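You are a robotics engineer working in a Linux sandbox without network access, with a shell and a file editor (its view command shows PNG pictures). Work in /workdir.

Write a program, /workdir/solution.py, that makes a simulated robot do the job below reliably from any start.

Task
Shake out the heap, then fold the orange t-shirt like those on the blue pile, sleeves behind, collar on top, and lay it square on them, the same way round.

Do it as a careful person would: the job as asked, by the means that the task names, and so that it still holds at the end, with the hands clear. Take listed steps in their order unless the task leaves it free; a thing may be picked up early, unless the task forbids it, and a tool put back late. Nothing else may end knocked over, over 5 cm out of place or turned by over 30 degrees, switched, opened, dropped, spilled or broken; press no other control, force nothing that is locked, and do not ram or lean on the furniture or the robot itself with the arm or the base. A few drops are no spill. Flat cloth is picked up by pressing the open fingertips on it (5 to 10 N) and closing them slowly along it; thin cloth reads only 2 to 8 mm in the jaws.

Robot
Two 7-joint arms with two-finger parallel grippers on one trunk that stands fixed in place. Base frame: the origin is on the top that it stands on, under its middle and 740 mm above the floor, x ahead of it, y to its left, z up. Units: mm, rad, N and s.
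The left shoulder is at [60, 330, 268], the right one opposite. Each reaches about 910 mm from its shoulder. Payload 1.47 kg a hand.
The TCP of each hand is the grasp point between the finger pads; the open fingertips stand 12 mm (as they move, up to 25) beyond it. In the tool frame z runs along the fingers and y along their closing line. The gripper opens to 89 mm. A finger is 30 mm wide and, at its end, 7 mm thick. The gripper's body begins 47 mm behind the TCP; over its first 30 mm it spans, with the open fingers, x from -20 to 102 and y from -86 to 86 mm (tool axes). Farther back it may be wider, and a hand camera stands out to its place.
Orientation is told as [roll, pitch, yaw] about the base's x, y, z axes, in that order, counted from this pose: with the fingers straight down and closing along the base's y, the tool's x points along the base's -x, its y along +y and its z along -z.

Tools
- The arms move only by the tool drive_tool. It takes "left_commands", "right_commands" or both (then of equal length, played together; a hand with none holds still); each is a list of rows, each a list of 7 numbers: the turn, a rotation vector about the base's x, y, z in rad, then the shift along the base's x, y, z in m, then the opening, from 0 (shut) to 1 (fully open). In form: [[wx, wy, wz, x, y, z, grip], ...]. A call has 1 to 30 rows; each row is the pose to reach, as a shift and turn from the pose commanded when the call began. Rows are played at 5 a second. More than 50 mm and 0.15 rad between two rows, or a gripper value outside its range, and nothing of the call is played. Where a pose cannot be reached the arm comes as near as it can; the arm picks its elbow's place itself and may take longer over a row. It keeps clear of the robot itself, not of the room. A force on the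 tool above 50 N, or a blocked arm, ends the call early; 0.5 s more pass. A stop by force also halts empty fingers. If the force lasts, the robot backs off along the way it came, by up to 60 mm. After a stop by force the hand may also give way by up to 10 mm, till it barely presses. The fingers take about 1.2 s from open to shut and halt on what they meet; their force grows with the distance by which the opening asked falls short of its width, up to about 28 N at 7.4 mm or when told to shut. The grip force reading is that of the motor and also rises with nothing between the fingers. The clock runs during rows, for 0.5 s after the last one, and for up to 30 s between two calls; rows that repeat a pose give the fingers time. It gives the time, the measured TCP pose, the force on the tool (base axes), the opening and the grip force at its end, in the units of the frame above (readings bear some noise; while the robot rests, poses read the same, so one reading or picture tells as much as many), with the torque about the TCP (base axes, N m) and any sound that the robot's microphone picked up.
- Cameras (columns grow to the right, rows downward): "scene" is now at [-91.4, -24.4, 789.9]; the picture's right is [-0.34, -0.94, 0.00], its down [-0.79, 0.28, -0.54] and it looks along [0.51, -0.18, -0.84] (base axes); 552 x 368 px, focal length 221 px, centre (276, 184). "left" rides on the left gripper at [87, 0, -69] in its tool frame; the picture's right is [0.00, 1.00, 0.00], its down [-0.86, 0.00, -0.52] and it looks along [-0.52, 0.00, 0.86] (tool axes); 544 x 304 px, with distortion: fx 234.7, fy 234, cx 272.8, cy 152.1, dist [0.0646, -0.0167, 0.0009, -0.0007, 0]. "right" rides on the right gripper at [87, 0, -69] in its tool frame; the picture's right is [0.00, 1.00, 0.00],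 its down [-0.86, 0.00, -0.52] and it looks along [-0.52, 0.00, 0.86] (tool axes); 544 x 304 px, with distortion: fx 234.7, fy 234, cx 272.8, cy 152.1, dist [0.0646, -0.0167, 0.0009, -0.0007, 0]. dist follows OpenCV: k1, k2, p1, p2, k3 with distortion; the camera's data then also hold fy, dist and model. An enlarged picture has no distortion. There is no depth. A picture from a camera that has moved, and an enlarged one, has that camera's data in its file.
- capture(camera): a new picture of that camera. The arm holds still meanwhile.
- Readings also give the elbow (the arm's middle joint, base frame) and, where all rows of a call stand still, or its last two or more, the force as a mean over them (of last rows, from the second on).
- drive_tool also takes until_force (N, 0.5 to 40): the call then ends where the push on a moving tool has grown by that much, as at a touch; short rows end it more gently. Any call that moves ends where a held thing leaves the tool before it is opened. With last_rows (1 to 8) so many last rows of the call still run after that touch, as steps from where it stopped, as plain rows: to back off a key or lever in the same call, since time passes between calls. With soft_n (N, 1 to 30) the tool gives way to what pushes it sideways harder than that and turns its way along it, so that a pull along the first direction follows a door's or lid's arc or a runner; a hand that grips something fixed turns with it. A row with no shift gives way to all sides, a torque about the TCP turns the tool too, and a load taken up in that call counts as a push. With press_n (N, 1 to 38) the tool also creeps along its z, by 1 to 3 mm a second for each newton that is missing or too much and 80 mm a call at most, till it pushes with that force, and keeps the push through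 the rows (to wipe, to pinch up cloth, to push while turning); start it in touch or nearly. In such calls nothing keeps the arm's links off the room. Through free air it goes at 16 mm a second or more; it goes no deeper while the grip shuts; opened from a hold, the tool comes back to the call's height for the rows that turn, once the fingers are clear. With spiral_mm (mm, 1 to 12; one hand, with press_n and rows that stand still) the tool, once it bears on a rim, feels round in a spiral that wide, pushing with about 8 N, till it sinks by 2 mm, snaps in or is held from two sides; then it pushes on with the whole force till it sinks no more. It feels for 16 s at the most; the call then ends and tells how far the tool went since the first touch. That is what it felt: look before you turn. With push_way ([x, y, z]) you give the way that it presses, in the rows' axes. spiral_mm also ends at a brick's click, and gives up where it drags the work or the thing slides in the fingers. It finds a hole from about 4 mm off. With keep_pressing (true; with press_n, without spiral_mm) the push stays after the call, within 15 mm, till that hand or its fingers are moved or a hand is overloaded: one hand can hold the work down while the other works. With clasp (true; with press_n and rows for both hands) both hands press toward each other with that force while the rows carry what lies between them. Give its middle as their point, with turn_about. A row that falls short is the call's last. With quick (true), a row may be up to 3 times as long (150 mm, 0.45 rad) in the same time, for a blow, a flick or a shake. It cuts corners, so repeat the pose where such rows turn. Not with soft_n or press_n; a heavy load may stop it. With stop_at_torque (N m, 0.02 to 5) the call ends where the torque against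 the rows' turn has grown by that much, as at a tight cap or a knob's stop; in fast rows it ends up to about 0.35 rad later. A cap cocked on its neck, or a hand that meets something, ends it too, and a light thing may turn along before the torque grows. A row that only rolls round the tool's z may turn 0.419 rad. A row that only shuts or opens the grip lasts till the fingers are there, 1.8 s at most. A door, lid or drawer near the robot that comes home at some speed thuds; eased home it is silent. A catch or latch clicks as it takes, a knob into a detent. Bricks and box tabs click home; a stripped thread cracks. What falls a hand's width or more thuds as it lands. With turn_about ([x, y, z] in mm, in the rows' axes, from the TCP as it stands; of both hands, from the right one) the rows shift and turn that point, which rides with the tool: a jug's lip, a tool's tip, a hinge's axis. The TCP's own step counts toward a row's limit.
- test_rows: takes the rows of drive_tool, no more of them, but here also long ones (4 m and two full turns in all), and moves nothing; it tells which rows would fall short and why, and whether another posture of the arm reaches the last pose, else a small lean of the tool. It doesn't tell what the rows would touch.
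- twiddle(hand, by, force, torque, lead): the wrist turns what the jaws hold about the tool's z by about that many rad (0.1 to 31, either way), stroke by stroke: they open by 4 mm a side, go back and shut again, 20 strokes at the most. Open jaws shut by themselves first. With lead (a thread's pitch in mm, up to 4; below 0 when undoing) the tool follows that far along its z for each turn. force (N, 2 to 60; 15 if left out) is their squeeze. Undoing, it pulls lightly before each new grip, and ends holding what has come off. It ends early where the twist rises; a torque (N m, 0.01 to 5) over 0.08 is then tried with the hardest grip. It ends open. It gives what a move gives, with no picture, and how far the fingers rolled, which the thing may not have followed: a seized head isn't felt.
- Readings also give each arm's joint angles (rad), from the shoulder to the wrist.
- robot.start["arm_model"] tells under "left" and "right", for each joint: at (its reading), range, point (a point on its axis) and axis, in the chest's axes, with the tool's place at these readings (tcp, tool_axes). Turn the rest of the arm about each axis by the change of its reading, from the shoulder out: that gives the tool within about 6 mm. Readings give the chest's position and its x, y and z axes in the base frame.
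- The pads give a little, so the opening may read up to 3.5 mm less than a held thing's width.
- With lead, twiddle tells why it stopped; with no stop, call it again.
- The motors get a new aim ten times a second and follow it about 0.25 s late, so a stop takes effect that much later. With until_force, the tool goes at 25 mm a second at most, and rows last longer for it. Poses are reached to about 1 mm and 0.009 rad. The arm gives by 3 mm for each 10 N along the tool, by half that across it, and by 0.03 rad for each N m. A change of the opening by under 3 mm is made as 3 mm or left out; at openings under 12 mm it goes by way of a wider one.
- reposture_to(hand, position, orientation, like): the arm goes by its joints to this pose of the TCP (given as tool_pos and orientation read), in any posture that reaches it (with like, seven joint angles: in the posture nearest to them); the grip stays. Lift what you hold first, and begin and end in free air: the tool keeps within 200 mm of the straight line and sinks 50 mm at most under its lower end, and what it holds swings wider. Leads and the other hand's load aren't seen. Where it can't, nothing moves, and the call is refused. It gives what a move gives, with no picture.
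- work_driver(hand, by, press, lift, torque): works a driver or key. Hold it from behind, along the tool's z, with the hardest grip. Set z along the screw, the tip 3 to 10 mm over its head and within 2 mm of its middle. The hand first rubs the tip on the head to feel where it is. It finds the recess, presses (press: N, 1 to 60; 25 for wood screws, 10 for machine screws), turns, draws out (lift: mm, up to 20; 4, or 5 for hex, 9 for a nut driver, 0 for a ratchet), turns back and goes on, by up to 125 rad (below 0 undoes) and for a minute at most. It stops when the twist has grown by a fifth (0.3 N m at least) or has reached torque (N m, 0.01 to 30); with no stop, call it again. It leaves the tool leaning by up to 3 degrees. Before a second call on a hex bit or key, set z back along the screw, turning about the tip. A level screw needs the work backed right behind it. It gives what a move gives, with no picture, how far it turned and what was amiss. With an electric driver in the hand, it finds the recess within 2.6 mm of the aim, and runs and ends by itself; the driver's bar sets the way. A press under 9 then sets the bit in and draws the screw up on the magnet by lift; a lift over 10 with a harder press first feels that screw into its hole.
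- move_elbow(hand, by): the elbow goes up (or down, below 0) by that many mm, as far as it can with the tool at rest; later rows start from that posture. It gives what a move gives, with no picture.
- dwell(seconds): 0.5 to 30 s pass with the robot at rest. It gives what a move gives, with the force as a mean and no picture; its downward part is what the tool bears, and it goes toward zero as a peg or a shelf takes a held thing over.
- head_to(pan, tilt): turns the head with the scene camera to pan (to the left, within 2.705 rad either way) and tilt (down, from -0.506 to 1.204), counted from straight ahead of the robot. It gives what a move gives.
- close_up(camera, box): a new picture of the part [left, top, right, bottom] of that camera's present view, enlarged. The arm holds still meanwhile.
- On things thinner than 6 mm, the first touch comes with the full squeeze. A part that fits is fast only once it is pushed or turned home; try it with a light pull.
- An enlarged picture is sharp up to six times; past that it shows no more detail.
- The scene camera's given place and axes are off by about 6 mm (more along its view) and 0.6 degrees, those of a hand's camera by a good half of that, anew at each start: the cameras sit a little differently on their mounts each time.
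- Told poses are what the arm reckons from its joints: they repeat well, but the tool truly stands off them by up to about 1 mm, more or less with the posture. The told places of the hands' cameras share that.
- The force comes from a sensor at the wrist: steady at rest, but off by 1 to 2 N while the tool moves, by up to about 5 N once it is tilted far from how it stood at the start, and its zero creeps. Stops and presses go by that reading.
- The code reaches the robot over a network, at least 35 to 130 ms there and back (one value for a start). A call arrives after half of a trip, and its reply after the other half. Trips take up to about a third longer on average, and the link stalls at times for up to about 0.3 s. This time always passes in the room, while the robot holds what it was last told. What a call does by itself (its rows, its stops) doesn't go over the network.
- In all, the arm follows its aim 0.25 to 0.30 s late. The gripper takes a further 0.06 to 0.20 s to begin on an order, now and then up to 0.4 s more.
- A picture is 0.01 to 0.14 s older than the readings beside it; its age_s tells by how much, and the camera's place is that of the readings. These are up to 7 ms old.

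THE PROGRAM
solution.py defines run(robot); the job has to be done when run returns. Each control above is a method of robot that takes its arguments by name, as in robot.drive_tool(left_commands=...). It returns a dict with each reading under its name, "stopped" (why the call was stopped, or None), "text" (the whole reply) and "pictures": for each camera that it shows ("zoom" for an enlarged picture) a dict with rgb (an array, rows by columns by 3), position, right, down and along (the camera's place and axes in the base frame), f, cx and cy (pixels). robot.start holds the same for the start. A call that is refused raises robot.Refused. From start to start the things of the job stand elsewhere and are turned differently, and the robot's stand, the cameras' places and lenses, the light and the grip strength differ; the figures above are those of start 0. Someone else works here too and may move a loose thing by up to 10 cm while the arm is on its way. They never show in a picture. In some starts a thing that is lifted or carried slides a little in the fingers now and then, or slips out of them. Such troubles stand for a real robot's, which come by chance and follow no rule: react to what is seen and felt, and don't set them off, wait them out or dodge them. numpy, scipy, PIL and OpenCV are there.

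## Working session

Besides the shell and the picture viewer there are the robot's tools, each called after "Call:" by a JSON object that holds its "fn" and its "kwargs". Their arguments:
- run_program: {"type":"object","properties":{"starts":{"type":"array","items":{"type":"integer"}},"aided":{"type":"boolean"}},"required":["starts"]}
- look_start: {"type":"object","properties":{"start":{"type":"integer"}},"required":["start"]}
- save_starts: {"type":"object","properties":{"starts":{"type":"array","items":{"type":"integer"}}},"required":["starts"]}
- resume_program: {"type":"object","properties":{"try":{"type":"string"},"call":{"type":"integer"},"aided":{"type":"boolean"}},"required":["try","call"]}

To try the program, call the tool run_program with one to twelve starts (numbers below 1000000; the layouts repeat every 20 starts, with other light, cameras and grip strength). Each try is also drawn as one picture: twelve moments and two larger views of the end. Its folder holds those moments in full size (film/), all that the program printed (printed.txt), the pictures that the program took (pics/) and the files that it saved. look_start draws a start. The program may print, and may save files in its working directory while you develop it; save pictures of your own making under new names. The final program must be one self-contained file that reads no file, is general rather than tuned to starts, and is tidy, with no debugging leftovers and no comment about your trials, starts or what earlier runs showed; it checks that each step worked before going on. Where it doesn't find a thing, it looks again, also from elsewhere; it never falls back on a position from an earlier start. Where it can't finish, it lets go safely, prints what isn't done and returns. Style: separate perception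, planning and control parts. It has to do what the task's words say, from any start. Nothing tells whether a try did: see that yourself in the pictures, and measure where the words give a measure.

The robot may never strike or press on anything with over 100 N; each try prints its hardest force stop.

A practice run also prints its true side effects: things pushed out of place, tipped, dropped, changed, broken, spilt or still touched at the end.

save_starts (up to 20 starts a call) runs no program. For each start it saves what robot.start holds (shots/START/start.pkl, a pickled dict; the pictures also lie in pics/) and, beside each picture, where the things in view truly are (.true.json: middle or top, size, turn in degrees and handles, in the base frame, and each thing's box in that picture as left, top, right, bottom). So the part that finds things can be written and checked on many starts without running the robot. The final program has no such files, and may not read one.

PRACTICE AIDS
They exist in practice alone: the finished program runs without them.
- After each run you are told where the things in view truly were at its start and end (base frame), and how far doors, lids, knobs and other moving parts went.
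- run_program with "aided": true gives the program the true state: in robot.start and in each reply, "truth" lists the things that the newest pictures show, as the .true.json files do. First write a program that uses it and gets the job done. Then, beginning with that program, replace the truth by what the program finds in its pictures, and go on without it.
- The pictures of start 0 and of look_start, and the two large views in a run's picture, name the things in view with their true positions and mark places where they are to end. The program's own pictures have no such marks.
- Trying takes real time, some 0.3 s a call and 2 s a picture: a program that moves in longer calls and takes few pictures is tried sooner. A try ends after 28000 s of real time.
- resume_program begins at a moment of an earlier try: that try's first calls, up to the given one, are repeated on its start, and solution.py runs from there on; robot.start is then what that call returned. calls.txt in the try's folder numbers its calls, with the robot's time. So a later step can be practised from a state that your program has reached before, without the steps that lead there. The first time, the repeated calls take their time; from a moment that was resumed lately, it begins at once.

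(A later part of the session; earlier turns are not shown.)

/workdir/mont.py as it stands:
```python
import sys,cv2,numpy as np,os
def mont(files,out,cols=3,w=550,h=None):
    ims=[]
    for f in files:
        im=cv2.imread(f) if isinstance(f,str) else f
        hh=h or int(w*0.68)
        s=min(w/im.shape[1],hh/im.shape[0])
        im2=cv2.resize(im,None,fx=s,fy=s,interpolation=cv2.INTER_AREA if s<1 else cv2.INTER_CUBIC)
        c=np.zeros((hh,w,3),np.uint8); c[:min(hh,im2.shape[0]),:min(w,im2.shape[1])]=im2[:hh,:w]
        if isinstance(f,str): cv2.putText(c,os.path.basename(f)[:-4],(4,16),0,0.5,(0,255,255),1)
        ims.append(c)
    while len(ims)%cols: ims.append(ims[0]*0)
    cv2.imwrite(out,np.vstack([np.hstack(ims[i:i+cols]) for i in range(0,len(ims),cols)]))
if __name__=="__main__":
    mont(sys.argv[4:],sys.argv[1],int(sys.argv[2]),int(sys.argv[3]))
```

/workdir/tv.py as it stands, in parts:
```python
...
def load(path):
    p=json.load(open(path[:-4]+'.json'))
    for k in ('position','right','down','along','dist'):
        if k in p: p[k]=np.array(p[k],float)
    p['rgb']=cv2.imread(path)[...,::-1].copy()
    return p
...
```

View /workdir/tmp/m.png

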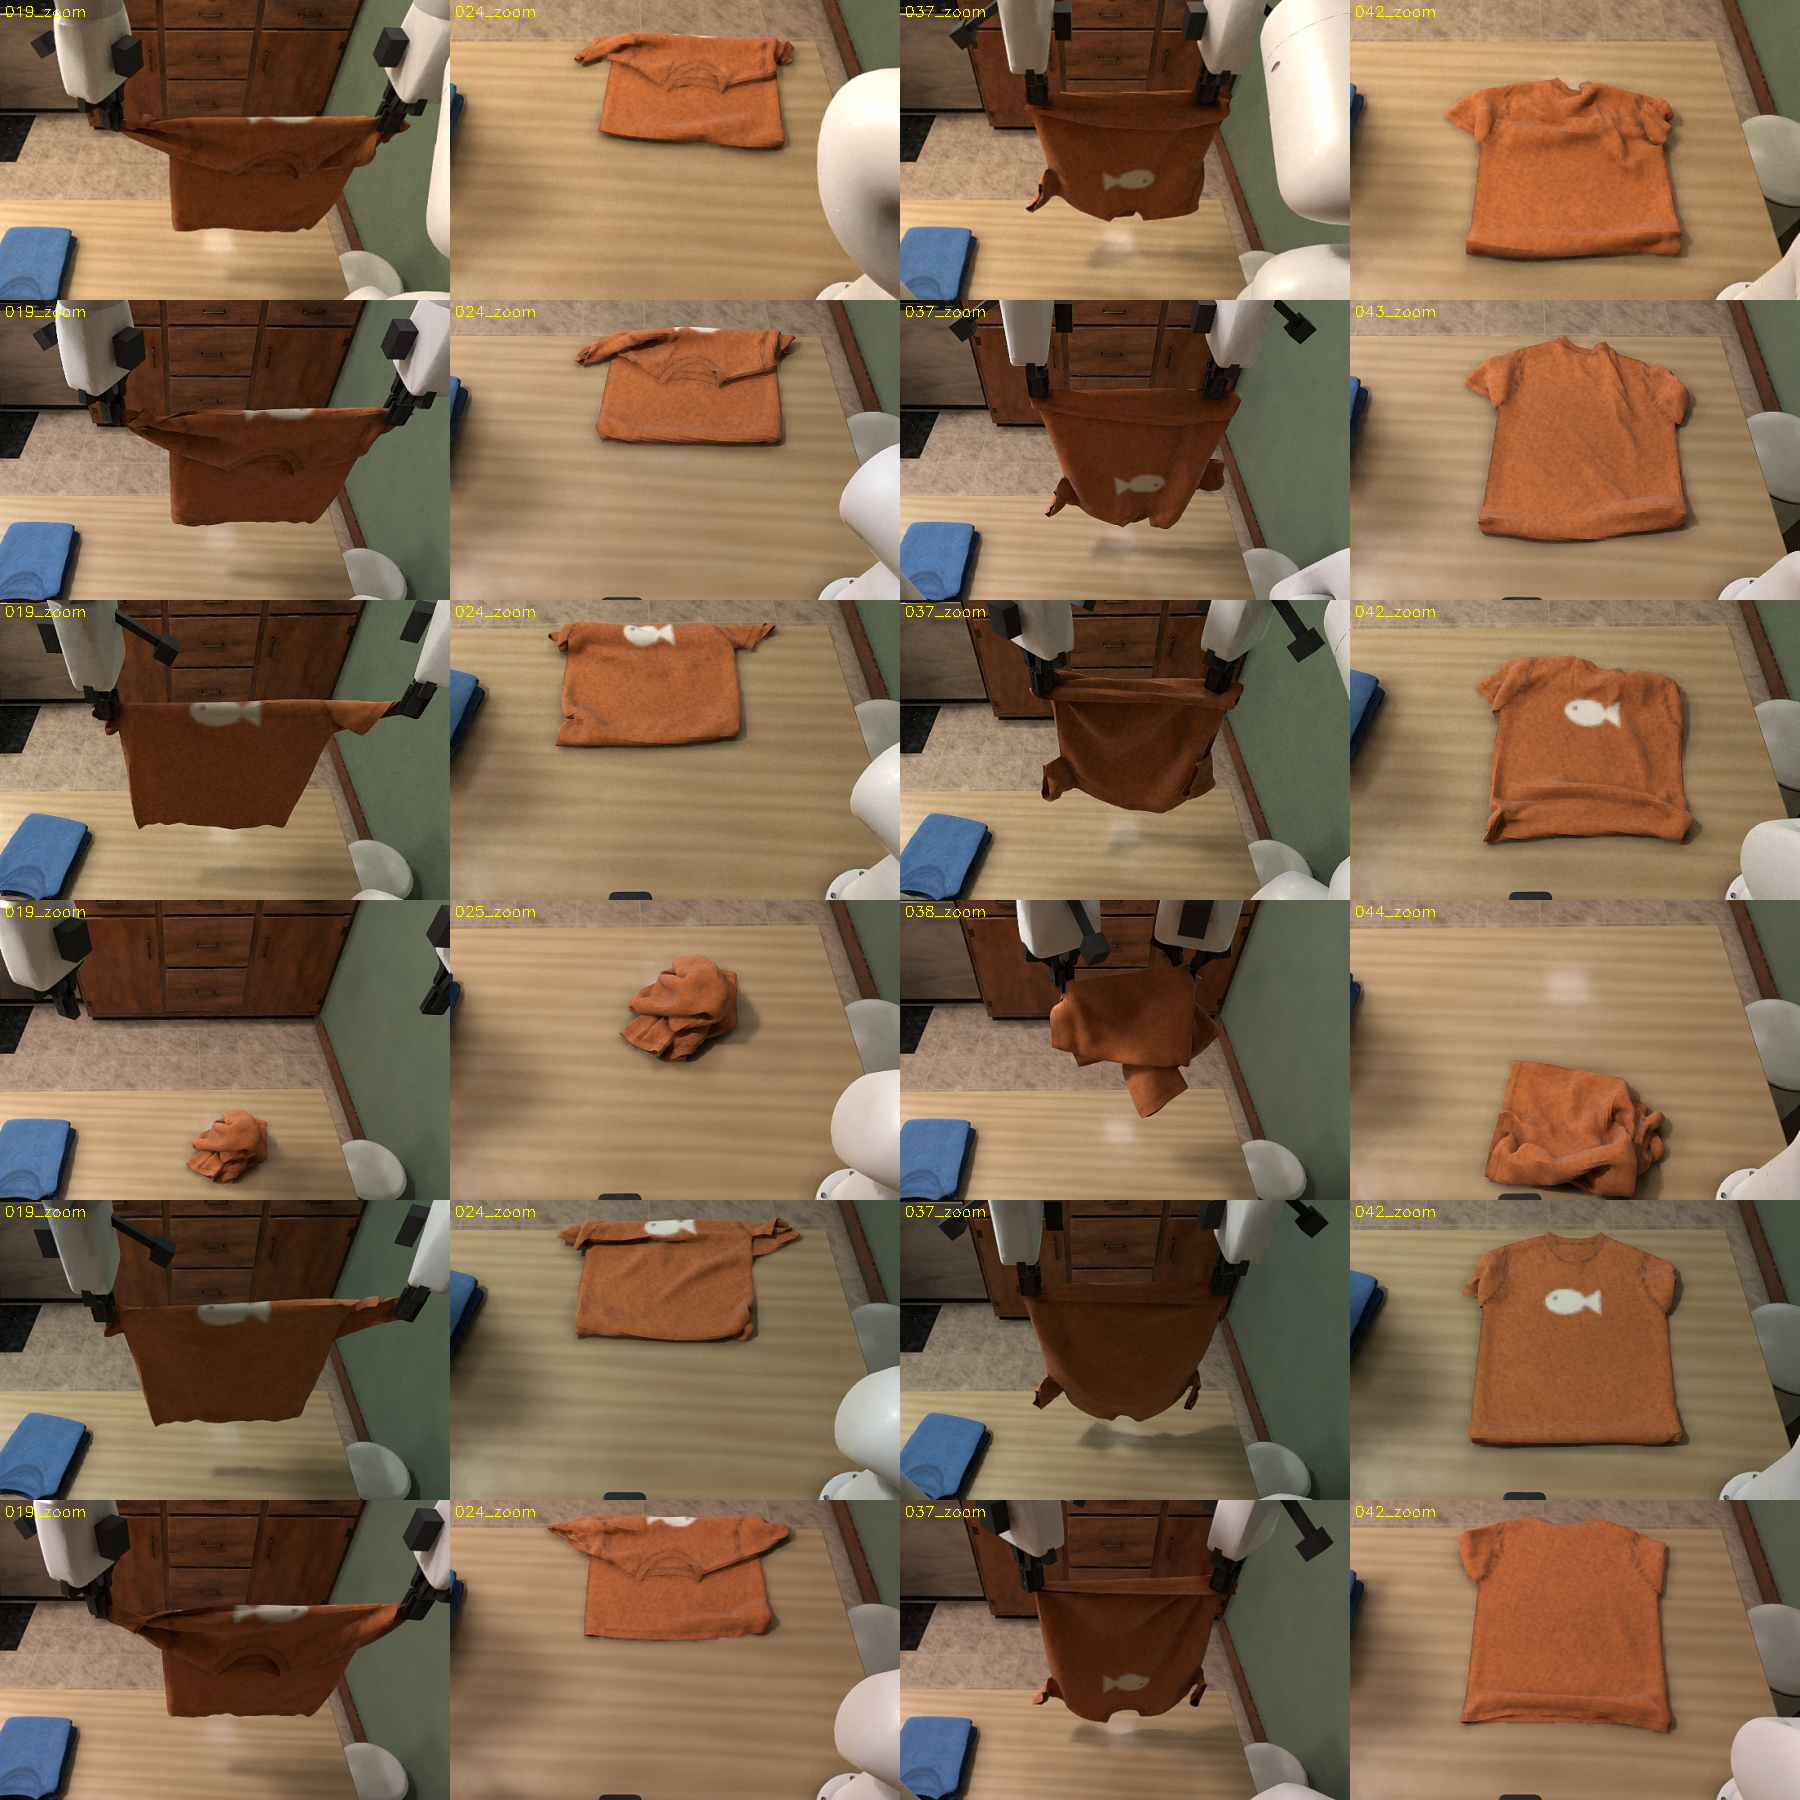

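View /workdir/tmp/m2.png

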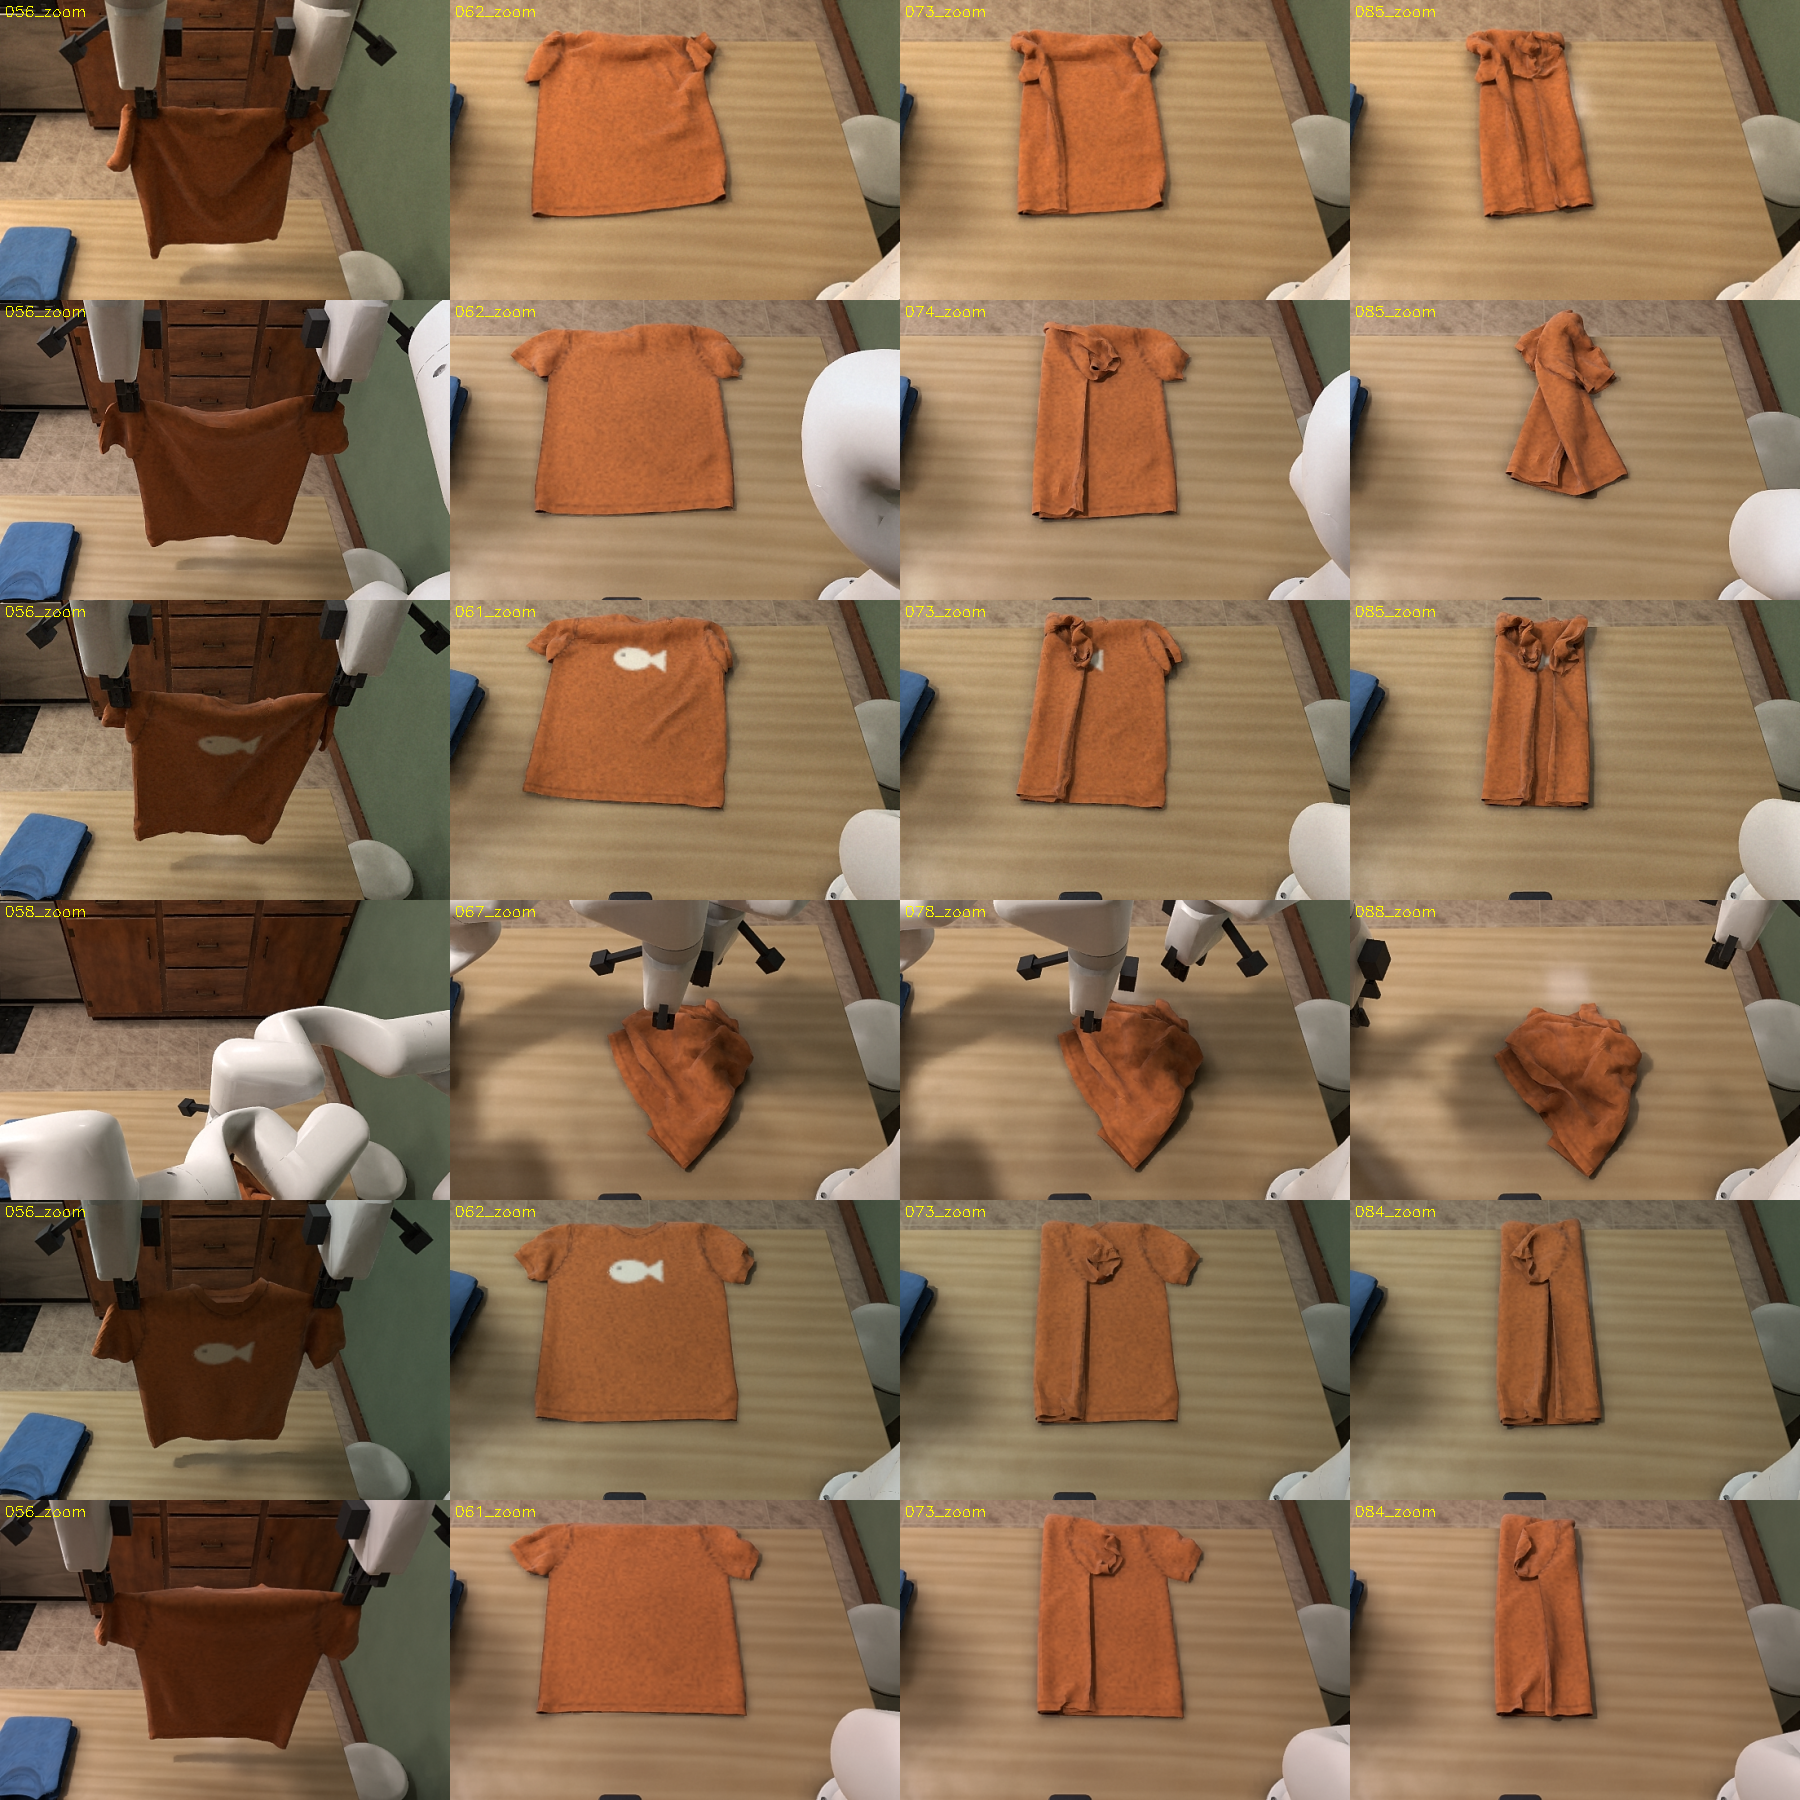

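```bash
cd /workdir && for s in 108 85 68; do echo == $s; grep -v SHORT runs/007_start$s/log.txt | cut -c1-170 | head -n 48; done | head -n 110
```

```text
== 108
[1] drive_tool t=3.1 real=4  |l 381 478 300 y2.80 F 0.3 -0.1 0.0 w88.8 |r 380 -480 300 y2.80 F 0.2 -0.1 0.1 w88.8
[2] head_to t=4.5 real=2  |l 381 478 300 y2.80 F 0.2 0.0 0.2 w88.8 |r 380 -480 300 y2.80 F 0.0 -0.3 0.1 w88.8
[3] capture t=None real=1 
[4] close_up t=None real=1 
  TRUTH heap [[471, -115, 1], [399, -124, 1], [343, -21, 1], [447, -196, 1]] neck [308.0, -97.0, 5.0] open 0.2 {'top_z': 111.0}
[5] drive_tool t=7.4 real=4  |l 351 -22 110 y4.76 F 0.0 0.0 -0.2 w55.5 |r 459 -200 110 y2.03 F 0.2 -0.3 -0.1 w55.5
[6] capture t=None real=1 
[7] capture t=None real=1 
[8] drive_tool t=9.0 real=9  |l 351 -21 25 y4.76 F 0.0 0.0 1.9 w55.5 |r 460 -199 25 y2.04 F -0.3 0.1 4.0 w56.0
[9] drive_tool t=18.3 real=132  |l 351 -22 27 y4.76 F -0.7 0.1 7.1 w8.0 |r 462 -199 28 y2.03 F 1.2 0.4 6.7 w5.5
[10] drive_tool t=22.0 real=60  |l 350 13 478 y4.20 F 0.1 0.1 -0.5 w4.8 |r 347 -212 476 y1.47 F 0.2 0.1 -0.6 w5.2
[11] drive_tool t=23.8 real=32  |l 349 12 478 y4.20 F 0.2 0.0 -0.3 w4.8 |r 347 -212 477 y1.47 F 0.4 0.0 -0.4 w5.2
[12] drive_tool t=24.8 real=15  |l 350 65 480 y4.21 F -0.9 -0.6 0.2 w4.8 |r 350 -265 480 y1.48 F 0.6 -0.1 -0.5 w5.2
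[13] drive_tool t=28.5 real=49 stopped in row 3 (left hand): the force on the tool changed by as much as was asked; the commanded pose now lies on the row's line, as far 
span 460 tension 2.79996729664727
[14] drive_tool t=29.4 real=12  |l 351 126 480 y4.21 F 0.3 -1.5 -0.3 w4.8 |r 351 -325 480 y1.48 F 0.1 1.7 -0.5 w5.2
[15] drive_tool t=30.9 real=25  |l 351 125 480 y4.21 F 0.1 -1.8 -0.3 w4.8 |r 350 -325 480 y1.48 F 0.0 1.3 -0.2 w5.2
[16] close_up t=None real=3 
  TRUTH SS [[360, -257, 200], [363, 34, 207], [348, 122, 466], [350, -313, 463]] neck [339.0, -101.0, 350.0] open 0.13 {'top_z': 478.0}
[17] drive_tool t=34.9 real=59  |l 540 125 61 y4.21 F 0.2 -1.5 0.0 w4.8 |r 540 -325 60 y1.48 F 0.5 1.6 0.0 w5.2
[18] drive_tool t=38.0 real=36  |l 540 125 110 y4.21 F 0.0 0.5 -0.2 w44.8 |r 540 -325 110 y1.48 F 0.2 0.0 -0.1 w45.2
[19] drive_tool t=39.5 real=7  |l 380 480 300 y4.21 F -0.2 0.4 -0.4 w44.8 |r 380 -479 300 y1.48 F 0.4 0.0 -0.3 w45.2
[20] close_up t=None real=1 
  TRUTH laySS [[358, -247, 2], [343, 63, 2], [578, 129, 10], [565, -313, 20]] neck [467.0, -86.0, 6.0] open 0.64 {'top_z': 29.0}
[21] drive_tool t=42.2 real=4  |l 359 49 110 y2.40 F -0.1 0.0 -0.5 w50.8 |r 372 -232 110 y0.84 F -0.1 -0.3 -0.4 w51.2
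[22] capture t=None real=1 
[23] capture t=None real=1 
[24] drive_tool t=44.3 real=13  |l 359 49 25 y2.40 F -0.4 -0.1 3.3 w50.5 |r 373 -231 26 y0.83 F -0.8 -0.9 6.0 w48.8
[25] drive_tool t=53.6 real=122  |l 360 46 27 y2.40 F -0.6 -2.3 7.0 w3.2 |r 374 -230 27 y0.84 F 0.0 0.6 6.6 w6.8
[26] drive_tool t=56.6 real=38  |l 399 71 487 y2.35 F 0.2 -0.3 -0.4 w3.2 |r 398 -190 488 y0.79 F 0.3 -0.3 -0.2 w6.5
[27] drive_tool t=58.2 real=15 stopped in row 1 (right hand): the force on the tool changed by as much as was asked; the commanded pose now lies on the row's line, as far
span 290 tension 2.74930071452024
[28] drive_tool t=59.1 real=8  |l 400 82 490 y2.35 F 0.1 -2.0 -0.5 w3.2 |r 400 -203 490 y0.79 F 0.3 1.8 -0.7 w6.5
[29] drive_tool t=60.8 real=19  |l 396 79 492 y2.35 F -0.6 -1.9 -0.2 w3.2 |r 399 -202 491 y0.79 F 0.0 1.8 -0.6 w6.5
[30] close_up t=None real=2 
  TRUTH HH [[382, -219, 465], [386, 89, 483], [381, 103, 151], [385, -240, 161]] neck [357.0, -94.0, 104.0] open 0.18 {'top_z': 489.0}
[31] drive_tool t=65.0 real=53  |l 220 76 59 y2.35 F 0.3 -2.3 0.0 w3.2 |r 222 -213 64 y0.78 F 0.0 2.4 -0.1 w6.5
[32] drive_tool t=67.6 real=16  |l 219 75 109 y2.35 F -0.2 0.0 -0.4 w44.8 |r 222 -214 110 y0.78 F 0.0 -0.1 0.0 w45.2
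[33] drive_tool t=69.3 real=3  |l 379 480 300 y2.35 F 0.1 0.2 0.1 w44.8 |r 380 -481 300 y1.20 F 0.6 0.1 -0.1 w45.2
[34] close_up t=None real=1 
  TRUTH layHH [[181, -224, 2], [195, 92, 8], [533, 100, 4], [529, -224, 2]] neck [602.0, -91.0, -10.0] open 0.9 {'top_z': 35.0}
[35] close_up t=None real=1 
[36] drive_tool t=72.5 real=4  |l 574 101 110 y4.65 F -0.2 -0.1 -0.1 w44.8 |r 548 -259 110 y1.51 F 0.2 0.3 -0.3 w45.2
[37] capture t=None real=1 
[38] capture t=None real=1 
[39] drive_tool t=74.8 real=16  |l 574 101 26 y4.65 F 0.3 -0.3 2.6 w44.8 |r 549 -258 28 y1.51 F -0.8 -0.2 4.6 w46.0
[40] drive_tool t=79.9 real=68  |l 575 100 27 y4.65 F -1.2 -0.1 6.6 w2.5 |r 550 -258 29 y1.51 F -1.0 0.1 6.7 w2.8
[41] drive_tool t=82.9 real=35  |l 379 115 476 y4.72 F 0.1 0.0 -0.2 w2.5 |r 378 -235 476 y1.58 F 0.4 -0.1 -0.8 w2.8
== 85
[1] drive_tool t=3.1 real=4  |l 381 480 301 y2.80 F -0.2 0.1 0.2 w88.8 |r 380 -480 300 y2.80 F 0.0 -0.2 0.1 w88.8
[2] head_to t=4.4 real=1  |l 381 480 300 y2.80 F -0.2 0.0 -0.1 w88.8 |r 380 -480 300 y2.80 F 0.0 0.0 0.1 w88.8
[3] capture t=None real=1 
[4] close_up t=None real=1 
  TRUTH heap [[319, -105, 1], [391, -96, 1], [447, -199, 1], [343, -24, 1]] neck [482.0, -123.0, 5.0] open 0.2 {'top_z': 111.0}
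[5] drive_tool t=7.1 real=4  |l 340 -24 110 y2.12 F 0.1 0.0 0.0 w54.8 |r 457 -204 110 y1.62 F -0.2 0.0 0.0 w54.5
[6] capture t=None real=1 
[7] capture t=None real=1 
[8] drive_tool t=8.8 real=9  |l 339 -26 26 y2.12 F -0.7 0.6 5.3 w55.5 |r 457 -204 24 y1.62 F 0.0 0.5 0.8 w54.8
[9] drive_tool t=13.0 real=63  |l 340 -26 29 y2.12 F -1.7 0.1 8.4 w6.5 |r 458 -203 26 y1.62 F -1.5 -0.1 7.4 w3.2
[10] drive_tool t=16.0 real=53  |l 350 12 476 y1.54 F 0.1 -0.1 -0.2 w6.5 |r 349 -210 477 y1.03 F 0.0 0.1 -0.2 w3.2
[11] drive_tool t=17.8 real=28  |l 349 12 476 y1.54 F -0.1 -0.2 -0.5 w6.5 |r 348 -210 478 y1.03 F -0.3 0.0 -0.3 w3.2
[12] drive_tool t=19.7 real=23  |l 350 64 479 y1.54 F -0.1 -0.1 -0.1 w6.5 |r 350 -265 479 y1.03 F -0.1 0.4 -0.4 w3.2
[13] drive_tool t=23.2 real=46 stopped in row 2 (left hand): the force on the tool changed by as much as was asked; the commanded pose now lies on the row's line, as far 
span 452 tension 2.9499993487932756
[14] drive_tool t=24.1 real=10  |l 350 121 481 y1.54 F -0.1 -1.6 0.0 w6.5 |r 350 -320 481 y1.04 F -0.1 1.5 -0.4 w3.2
[15] drive_tool t=25.6 real=22  |l 349 121 482 y1.54 F -0.4 -1.6 0.3 w6.5 |r 350 -320 482 y1.04 F 0.0 1.9 0.1 w3.2
[16] close_up t=None real=3 
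  TRUTH SS [[342, 65, 196], [352, -233, 207], [352, -316, 461], [350, 116, 469]] neck [353.0, -85.0, 357.0] open 0.13 {'top_z': 489.0}
[17] drive_tool t=30.3 real=73  |l 540 122 58 y1.53 F -0.1 -1.8 0.1 w6.5 |r 541 -321 58 y1.04 F 0.0 1.7 -0.2 w3.2
[18] drive_tool t=33.2 real=28  |l 541 122 110 y1.53 F -0.1 0.0 -0.1 w45.2 |r 540 -321 110 y1.04 F 0.0 0.3 -0.1 w45.2
[19] drive_tool t=34.6 real=4  |l 380 480 300 y1.53 F -0.3 -0.1 0.0 w45.2 |r 380 -480 300 y1.20 F -0.7 0.2 -0.2 w45.2
[20] close_up t=None real=1 
  TRUTH laySS [[346, 87, 6], [349, -208, 1], [559, -326, 2], [551, 110, 32]] neck [482.0, -89.0, 2.0] open 0.59 {'top_z': 48.0}
[21] drive_tool t=37.8 real=4  |l 360 70 110 y4.73 F -0.2 0.0 0.0 w36.5 |r 363 -189 110 y1.59 F 0.0 0.2 -0.3 w36.5
[22] capture t=None real=1 
[23] capture t=None real=1 
[24] drive_tool t=39.2 real=8  |l 361 69 27 y4.73 F -0.3 -0.2 2.6 w36.5 |r 364 -189 27 y1.58 F -0.7 0.2 2.4 w36.5
[25] drive_tool t=48.1 real=122  |l 362 69 27 y4.72 F -1.2 0.3 8.3 w4.0 |r 365 -189 27 y1.59 F 0.3 0.8 5.5 w7.5
[26] drive_tool t=51.1 real=45  |l 399 59 487 y4.72 F -0.1 -0.2 -0.1 w4.0 |r 397 -179 488 y1.58 F -0.4 0.1 -0.4 w6.8
[27] drive_tool t=53.4 real=25 stopped in row 1 (right hand): the force on the tool changed by as much as was asked; the commanded pose now lies on the row's line, as far
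span 297 tension 2.9999891168160158
[28] drive_tool t=54.2 real=9  |l 400 86 490 y4.72 F -0.3 -2.0 -0.2 w4.0 |r 400 -206 490 y1.57 F -0.1 2.0 -0.5 w4.0
[29] drive_tool t=55.9 real=21  |l 399 85 491 y4.72 F 0.0 -1.9 -0.3 w4.0 |r 400 -205 491 y1.58 F -0.7 2.3 -0.9 w4.0
[30] close_up t=None real=2 
  TRUTH HH [[399, 94, 464], [391, -219, 445], [382, -220, 161], [384, 95, 155]] neck [359.0, -85.0, 90.0] open 0.14 {'top_z': 483.0}
[31] drive_tool t=63.1 real=92  |l 189 77 46 y4.72 F 0.1 -1.6 0.0 w4.0 |r 191 -215 47 y1.57 F -0.3 1.9 0.0 w4.0
[32] drive_tool t=65.7 real=28  |l 189 77 110 y4.72 F -0.1 0.0 0.3 w44.8 |r 192 -216 110 y1.57 F -0.3 0.5 -0.6 w45.2
[33] drive_tool t=67.5 real=4  |l 379 480 299 y4.72 F -0.3 -0.3 0.2 w44.8 |r 379 -480 300 y1.57 F -0.3 -0.1 -0.5 w45.2
[34] close_up t=None real=1 
  TRUTH layHH [[175, 76, 2], [181, -229, 1], [451, -234, 1], [445, 87, 7]] neck [559.0, -96.0, 2.0] open 0.86 {'top_z': 29.0}
[35] close_up t=None real=1 
[36] drive_tool t=69.4 real=2  |l 529 49 111 y4.67 F 0.4 0.0 0.3 w44.8 |r 516 -237 110 y1.52 F 0.3 0.7 -0.3 w45.2
[37] capture t=None real=1 
[38] capture t=None real=1 
[39] drive_tool t=70.9 real=6  |l 529 48 26 y4.66 F -0.5 -0.1 3.9 w44.8 |r 516 -237 26 y1.52 F 0.4 0.2 2.4 w45.2
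[40] drive_tool t=80.3 real=112  |l 529 47 27 y4.66 F -1.5 0.8 7.3 w4.0 |r 516 -236 27 y1.52 F -2.2 0.5 7.9 w2.8
[41] drive_tool t=84.0 real=41  |l 380 78 477 y4.70 F -0.1 0.0 0.0 w3.2 |r 380 -199 476 y1.56 F -0.2 0.3 -0.6 w2.8
== 68
[1] drive_tool t=2.9 real=4  |l 381 479 300 y2.80 F -0.3 0.0 -0.2 w88.8 |r 380 -480 300 y2.80 F 0.1 -0.2 0.0 w88.8
[2] head_to t=4.2 real=1  |l 381 479 300 y2.80 F -0.2 0.1 -0.2 w88.8 |r 380 -480 300 y2.80 F -0.1 -0.3 0.0 w88.8
[3] capture t=None real=1 
[4] close_up t=None real=1 
  TRUTH heap [[471, -115, 1], [399, -124, 1], [343, -21, 1], [447, -196, 1]] neck [308.0, -97.0, 5.0] open 0.2 {'top_z': 111.0}
[5] drive_tool t=7.2 real=4  |l 349 -17 110 y4.85 F -0.2 -0.2 0.1 w54.7 |r 462 -194 110 y2.05 F 0.0 -0.5 -0.1 w54.5
[6] capture t=None real=1 
[7] capture t=None real=1 
[8] drive_tool t=8.6 real=8  |l 349 -17 24 y4.85 F -0.4 -0.3 1.6 w55.2 |r 464 -194 25 y2.05 F 0.1 -0.5 3.1 w54.7
[9] drive_tool t=10.4 real=21 stopped in row 4 (left hand): the held thing left the tool; the commanded pose is now the measured one |l 349 -19 25 y4.85 F -0.2 0.7 2.3 w4
[10] drive_tool t=13.2 real=21  |l 350 10 479 y4.26 F 0.1 0.1 0.2 w0.0 |r 349 -210 479 y1.47 F 0.4 -0.2 0.0 w0.0
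```

```bash
cd /workdir && ls runs/007_start108/pics | grep png | tr '\n' ' '; cat runs/007_start108/calls.txt | cut -c1-90 | sed -n 48,90p; python3 - <<'E'
import json,glob,numpy as np
for s in range(20):
    f=glob.glob(f'shots/{s}/**/*scene*.true.json',recursive=True)[0]
    T=json.load(open(f))
    T=T if isinstance(T,list) else T.get('things',T)
    if s==0: print(json.dumps(T)[:1500])
E
```

```text
000_left.png 000_right.png 000_scene.png 003_scene.png 004_zoom.png 006_left.png 007_right.png 019_zoom.png 024_zoom.png 027_left.png 028_right.png 037_zoom.png 042_zoom.png 043_zoom.png 046_left.png 047_right.png 056_zoom.png 061_zoom.png 064_left.png 065_right.png 073_zoom.png 075_left.png 076_right.png 084_zoom.png 48 96.0 s drive_tool
49 96.2 s close_up
50 99.4 s drive_tool
51 99.6 s capture
52 99.7 s capture
53 101.0 s drive_tool
54 109.7 s drive_tool
55 112.9 s drive_tool
56 115.9 s drive_tool
57 117.8 s drive_tool
58 118.0 s close_up
59 120.0 s drive_tool
60 120.2 s capture
61 120.4 s capture
62 121.7 s drive_tool
63 130.5 s drive_tool
64 132.8 s drive_tool
65 136.1 s drive_tool
66 138.8 s drive_tool
67 139.0 s close_up
[{"name": "orange t-shirt", "centre": [392.0, -119.0, 32.0], "corners": [[493.0, -170.0, 4.0], [344.0, -2.0, 8.0], [294.0, -75.0, 2.0], [463.0, -219.0, 4.0]], "top_z": 111.0, "own_corners": [[471.0, -115.0, 1.0], [399.0, -124.0, 1.0], [343.0, -21.0, 1.0], [447.0, -196.0, 1.0]], "lies_open": 0.2, "neck": [308.0, -97.0, 5.0], "box": [235, 163, 281, 209]}]
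```

```bash
cd /workdir && python3 - <<'E'
import json,glob,numpy as np
for s in range(20):
    out={}
    for f in glob.glob(f'shots/{s}/**/*.true.json',recursive=True):
        T=json.load(open(f))
        for t in T: out[t['name']]=t
    print(s,[(k,{a:b for a,b in v.items() if a not in('name','box')}) for k,v in out.items() if 'orange' not in k and ('blue' in k or 'pile' in k)][:2] if s<2 else '')
E
python3 -c "
from mont import mont
d='runs/007_start108/pics/'; e='runs/007_start85/pics/'
mont([d+'064_left.png',d+'065_right.png',d+'075_left.png',d+'076_right.png',d+'073_zoom.png',d+'084_zoom.png'],'tmp/m.png',2,800,480)"; sed -n 36,48p runs/007_start108/calls.txt
```

```text
36 72.5 s drive_tool
37 72.6 s capture
38 72.7 s capture
39 74.8 s drive_tool
40 79.9 s drive_tool
41 82.9 s drive_tool
42 84.1 s drive_tool
43 85.0 s drive_tool
44 86.5 s drive_tool
45 86.6 s close_up
46 91.1 s drive_tool
47 93.8 s drive_tool
48 96.0 s drive_toolTraceback (most recent call last):
  File "<stdin>", line 6, in <module>
TypeError: string indices must be integers, not 'str'
```

View /workdir/tmp/m.png

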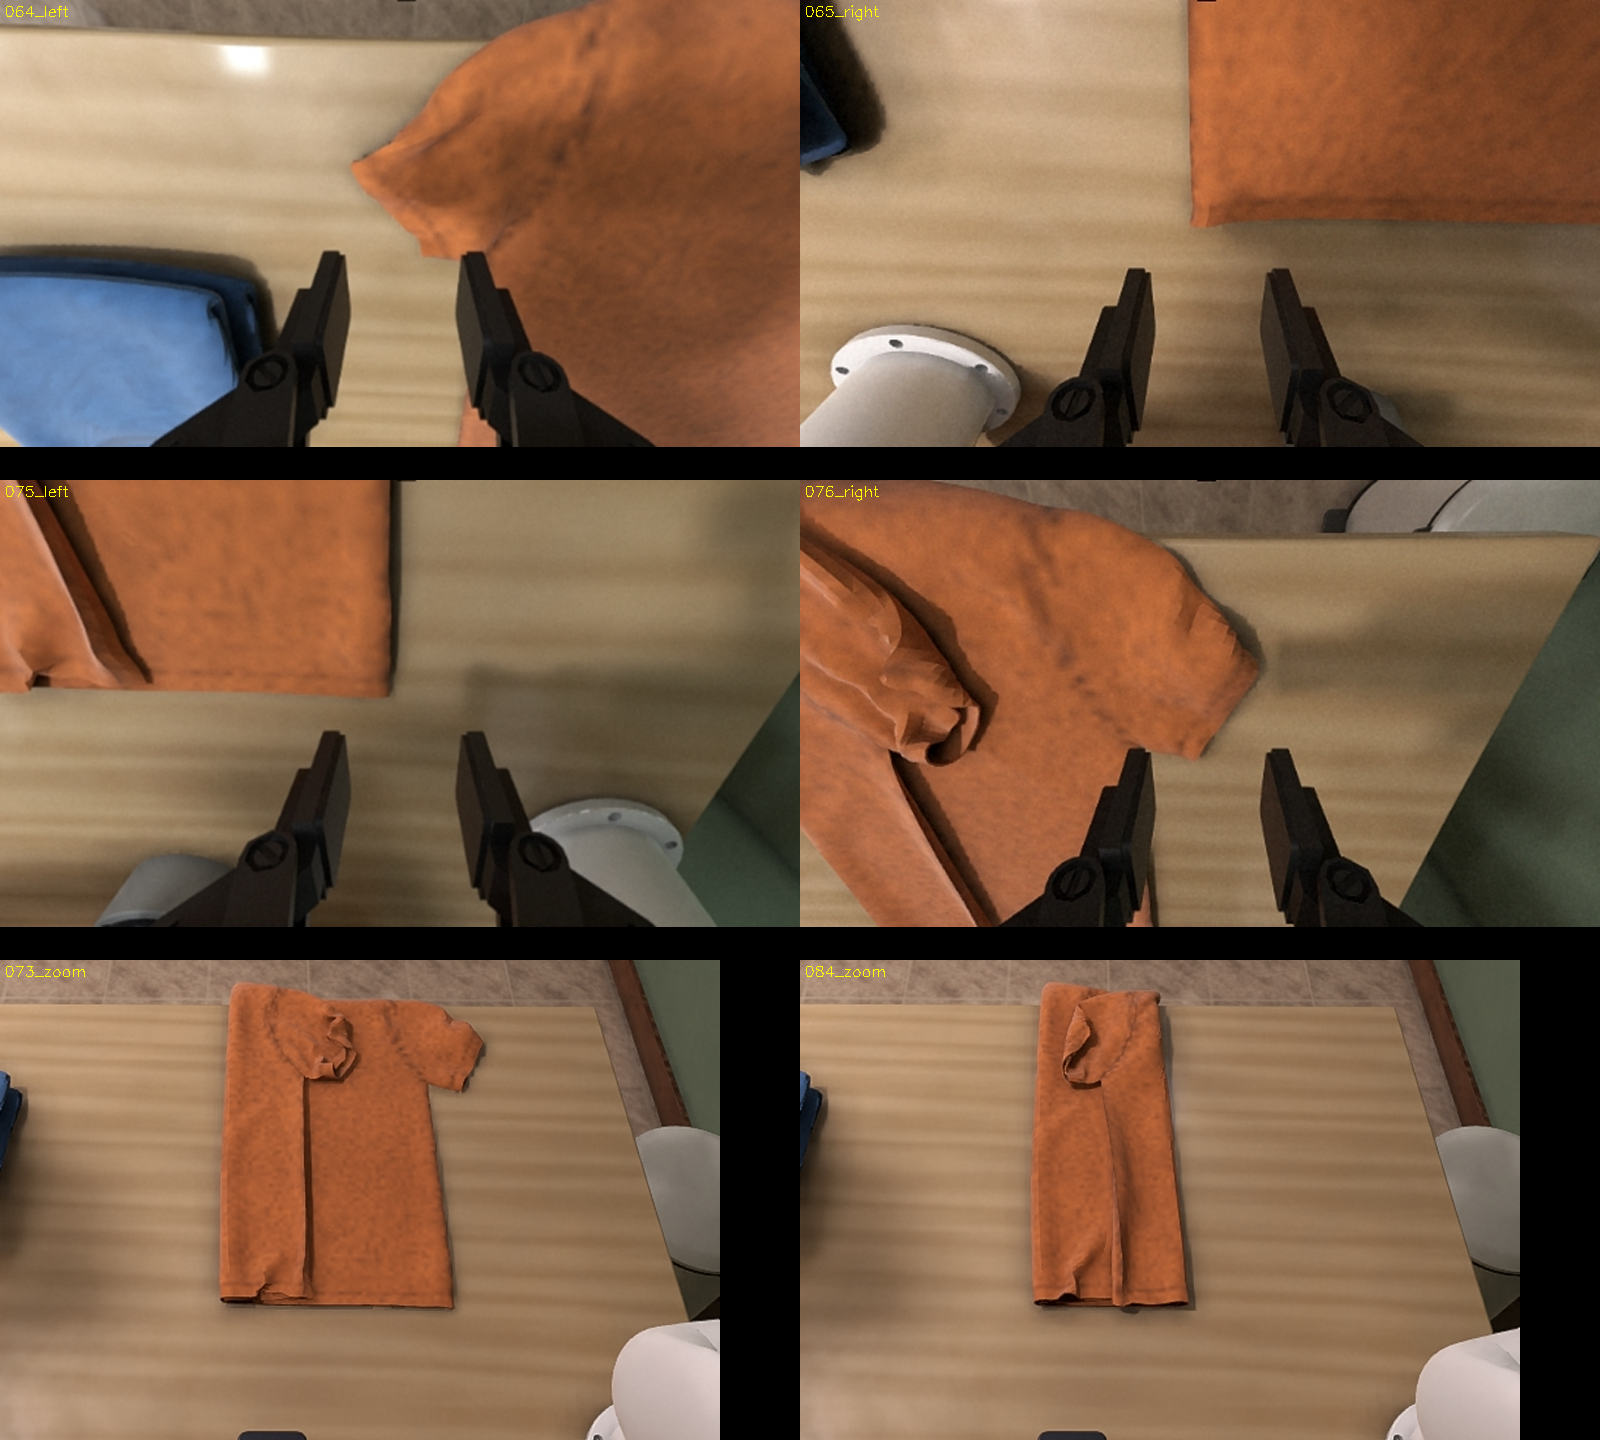

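```bash
cd /workdir && ls shots/0 shots/0/* | head -20; python3 - <<'E'
import json,glob,numpy as np
for s in range(20):
    out={}
    for f in glob.glob(f'shots/{s}/**/*.true.json',recursive=True):
        T=json.load(open(f))
        if isinstance(T,dict):
            if s==0: print(f,list(T.keys()), json.dumps(T)[:1200])
E
```

```text
shots/0/start.pkl

shots/0:
pics
start.pkl

shots/0/pics:
000_left.json
000_left.png
000_left.true.json
000_right.json
000_right.png
000_right.true.json
000_scene.json
000_scene.png
000_scene.true.json
shots/0/pics/000_scene.true.json ['time_s', 'things'] {"time_s": 0.0, "things": [{"name": "orange t-shirt", "centre": [392.0, -119.0, 32.0], "corners": [[493.0, -170.0, 4.0], [344.0, -2.0, 8.0], [294.0, -75.0, 2.0], [463.0, -219.0, 4.0]], "top_z": 111.0, "own_corners": [[471.0, -115.0, 1.0], [399.0, -124.0, 1.0], [343.0, -21.0, 1.0], [447.0, -196.0, 1.0]], "lies_open": 0.2, "neck": [308.0, -97.0, 5.0], "box": [235, 163, 281, 209]}]}
shots/0/pics/000_right.true.json ['time_s', 'things'] {"time_s": 0.0, "things": [{"name": "orange t-shirt", "centre": [392.0, -119.0, 32.0], "corners": [[493.0, -170.0, 4.0], [344.0, -2.0, 8.0], [294.0, -75.0, 2.0], [463.0, -219.0, 4.0]], "top_z": 111.0, "own_corners": [[471.0, -115.0, 1.0], [399.0, -124.0, 1.0], [343.0, -21.0, 1.0], [447.0, -196.0, 1.0]], "lies_open": 0.2, "neck": [308.0, -97.0, 5.0], "box": [449, 28, 552, 133]}]}
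shots/0/pics/000_left.true.json ['time_s', 'things'] {"time_s": 0.0, "things": [{"name": "orange t-shirt", "centre": [392.0, -119.0, 32.0], "corners": [[493.0, -170.0, 4.0], [344.0, -2.0, 8.0], [294.0, -75.0, 2.0], [463.0, -219.0, 4.0]], "top_z": 111.0, "own_corners": [[471.0, -115.0, 1.0], [399.0, -124.0, 1.0], [343.0, -21.0, 1.0], [447.0, -196.0, 1.0]], "lies_open": 0.2, "neck": [308.0, -97.0, 5.0], "box": [163, -1, 304, 130]}]}
```

```bash
cd /workdir && python3 - <<'E'
import json,glob,numpy as np
for s in range(20):
    out={}
    for f in glob.glob(f'shots/{s}/pics/*.true.json'):
        for t in json.load(open(f))['things']: out[t['name']]=t
    L=[(k,{a:b for a,b in v.items() if a not in('name','box')}) for k,v in out.items() if 'orange' not in k]
    print(s,L if s in(1,12) else [(k,v.get('centre') or v.get('top'),v.get('turn')) for k,v in L])
E
grep -rh "pile\|blue" runs/00[12]*/printed.txt 2>/dev/null | head -3 | cut -c1-600; ls tmp | head -40
```

```text
0 []
1 [('folded blue t-shirt', {'centre': [354.0, 228.0, 31.0], 'size': [189.0, 229.0, 21.0], 'yaw': 77.0, 'tilt': 0, 'foot_top_z': [21.0, 42.0]})]
2 []
3 [('folded blue t-shirt', [407.0, 242.0, 10.0], None)]
4 []
5 []
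6 []
7 [('folded blue t-shirt', [407.0, 225.0, 10.0], None)]
8 []
9 [('folded blue t-shirt', [384.0, 204.0, 10.0], None)]
10 [('folded blue t-shirt', [391.0, 248.0, 10.0], None)]
11 [('folded blue t-shirt', [374.0, 275.0, 31.0], None)]
12 [('folded blue t-shirt', {'centre': [392.0, 177.0, 10.0], 'size': [189.0, 229.0, 21.0], 'yaw': 58.0, 'tilt': 0, 'foot_top_z': [-2.0, 22.0]})]
13 [('folded blue t-shirt', [338.0, 212.0, 10.0], None)]
14 []
15 []
16 [('folded blue t-shirt', [395.0, 188.0, 10.0], None)]
17 []
18 [('folded blue t-shirt', [387.0, 326.0, 10.0], None)]
19 []
m.png
m2.png
mock_start0
mock_start100
mock_start20
mock_start60
scenes0.png
scenes1.png
top.txt
```

```bash
cd /workdir && cat tmp/top.txt | head -30; ls runs; ls runs/002_* -d | head -3; ls runs/002_start0 runs/002_start0/pics 2>/dev/null; ls runs/001_start0/pics 2>/dev/null
```

```text
top - 18:20:19 up 19 min,  0 users,  load average: 0.04, 0.01, 0.00
Tasks: 78 total, 1 running, 77 sleep, 0 d-sleep, 0 stopped, 0 zombie
%Cpu(s):  0.0 us,  0.0 sy,  0.0 ni,100.0 id,  0.0 wa,  0.0 hi,  0.0 si,  0.0 st 
MiB Mem :   3984.7 total,   3769.6 free,    258.1 used,    157.0 buff/cache     
MiB Swap:      0.0 total,      0.0 free,      0.0 used.   3726.6 avail Mem 

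  PID USER      PR  NI    VIRT    RES    SHR S  %CPU  %MEM     TIME+ COMMAND
    1 root      10 -10   64636  12768  10128 S   0.0   0.3   0:03.44 process_a+
    2 root      20   0       0      0      0 S   0.0   0.0   0:00.00 kthreadd
    3 root      20   0       0      0      0 S   0.0   0.0   0:00.00 pool_work+
    4 root       0 -20       0      0      0 I   0.0   0.0   0:00.00 kworker/R+
    5 root       0 -20       0      0      0 I   0.0   0.0   0:00.00 kworker/R+
top - 18:20:34 up 20 min,  0 users,  load average: 0.03, 0.01, 0.00
Tasks: 78 total, 1 running, 77 sleep, 0 d-sleep, 0 stopped, 0 zombie
%Cpu(s):  0.0 us,  2.4 sy,  0.0 ni, 97.6 id,  0.0 wa,  0.0 hi,  0.0 si,  0.0 st 
MiB Mem :   3984.7 total,   3795.2 free,    244.5 used,    132.9 buff/cache     
MiB Swap:      0.0 total,      0.0 free,      0.0 used.   3740.3 avail Mem 

  PID USER      PR  NI    VIRT    RES    SHR S  %CPU  %MEM     TIME+ COMMAND
    1 root      10 -10   64636  12768  10128 S   0.0   0.3   0:03.46 process_a+
    2 root      20   0       0      0      0 S   0.0   0.0   0:00.00 kthreadd
    3 root      20   0       0      0      0 S   0.0   0.0   0:00.00 pool_work+
    4 root       0 -20       0      0      0 I   0.0   0.0   0:00.00 kworker/R+
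    5 root       0 -20       0      0      0 I   0.0   0.0   0:00.00 kworker/R+
top - 18:20:49 up 20 min,  0 users,  load average: 0.02, 0.01, 0.00
Tasks: 100 total, 1 running, 99 sleep, 0 d-sleep, 0 stopped, 0 zombie
%Cpu(s):  0.0 us,  0.0 sy,  0.0 ni,100.0 id,  0.0 wa,  0.0 hi,  0.0 si,  0.0 st 
MiB Mem :   3984.7 total,   3408.5 free,    526.0 used,    266.8 buff/cache     
MiB Swap:      0.0 total,      0.0 free,      0.0 used.   3458.7 avail Mem 

002_start1
003_start3
004_start3
004_start5
005_start0
005_start1
005_start10
005_start11
005_start2
005_start3
005_start4
005_start5
005_start6
005_start7
005_start8
005_start9
006_start0
006_start24
006_start25
006_start46
006_start48
006_start5
007_start108
007_start28
007_start45
007_start68
007_start8
007_start85
runs/002_start1
```

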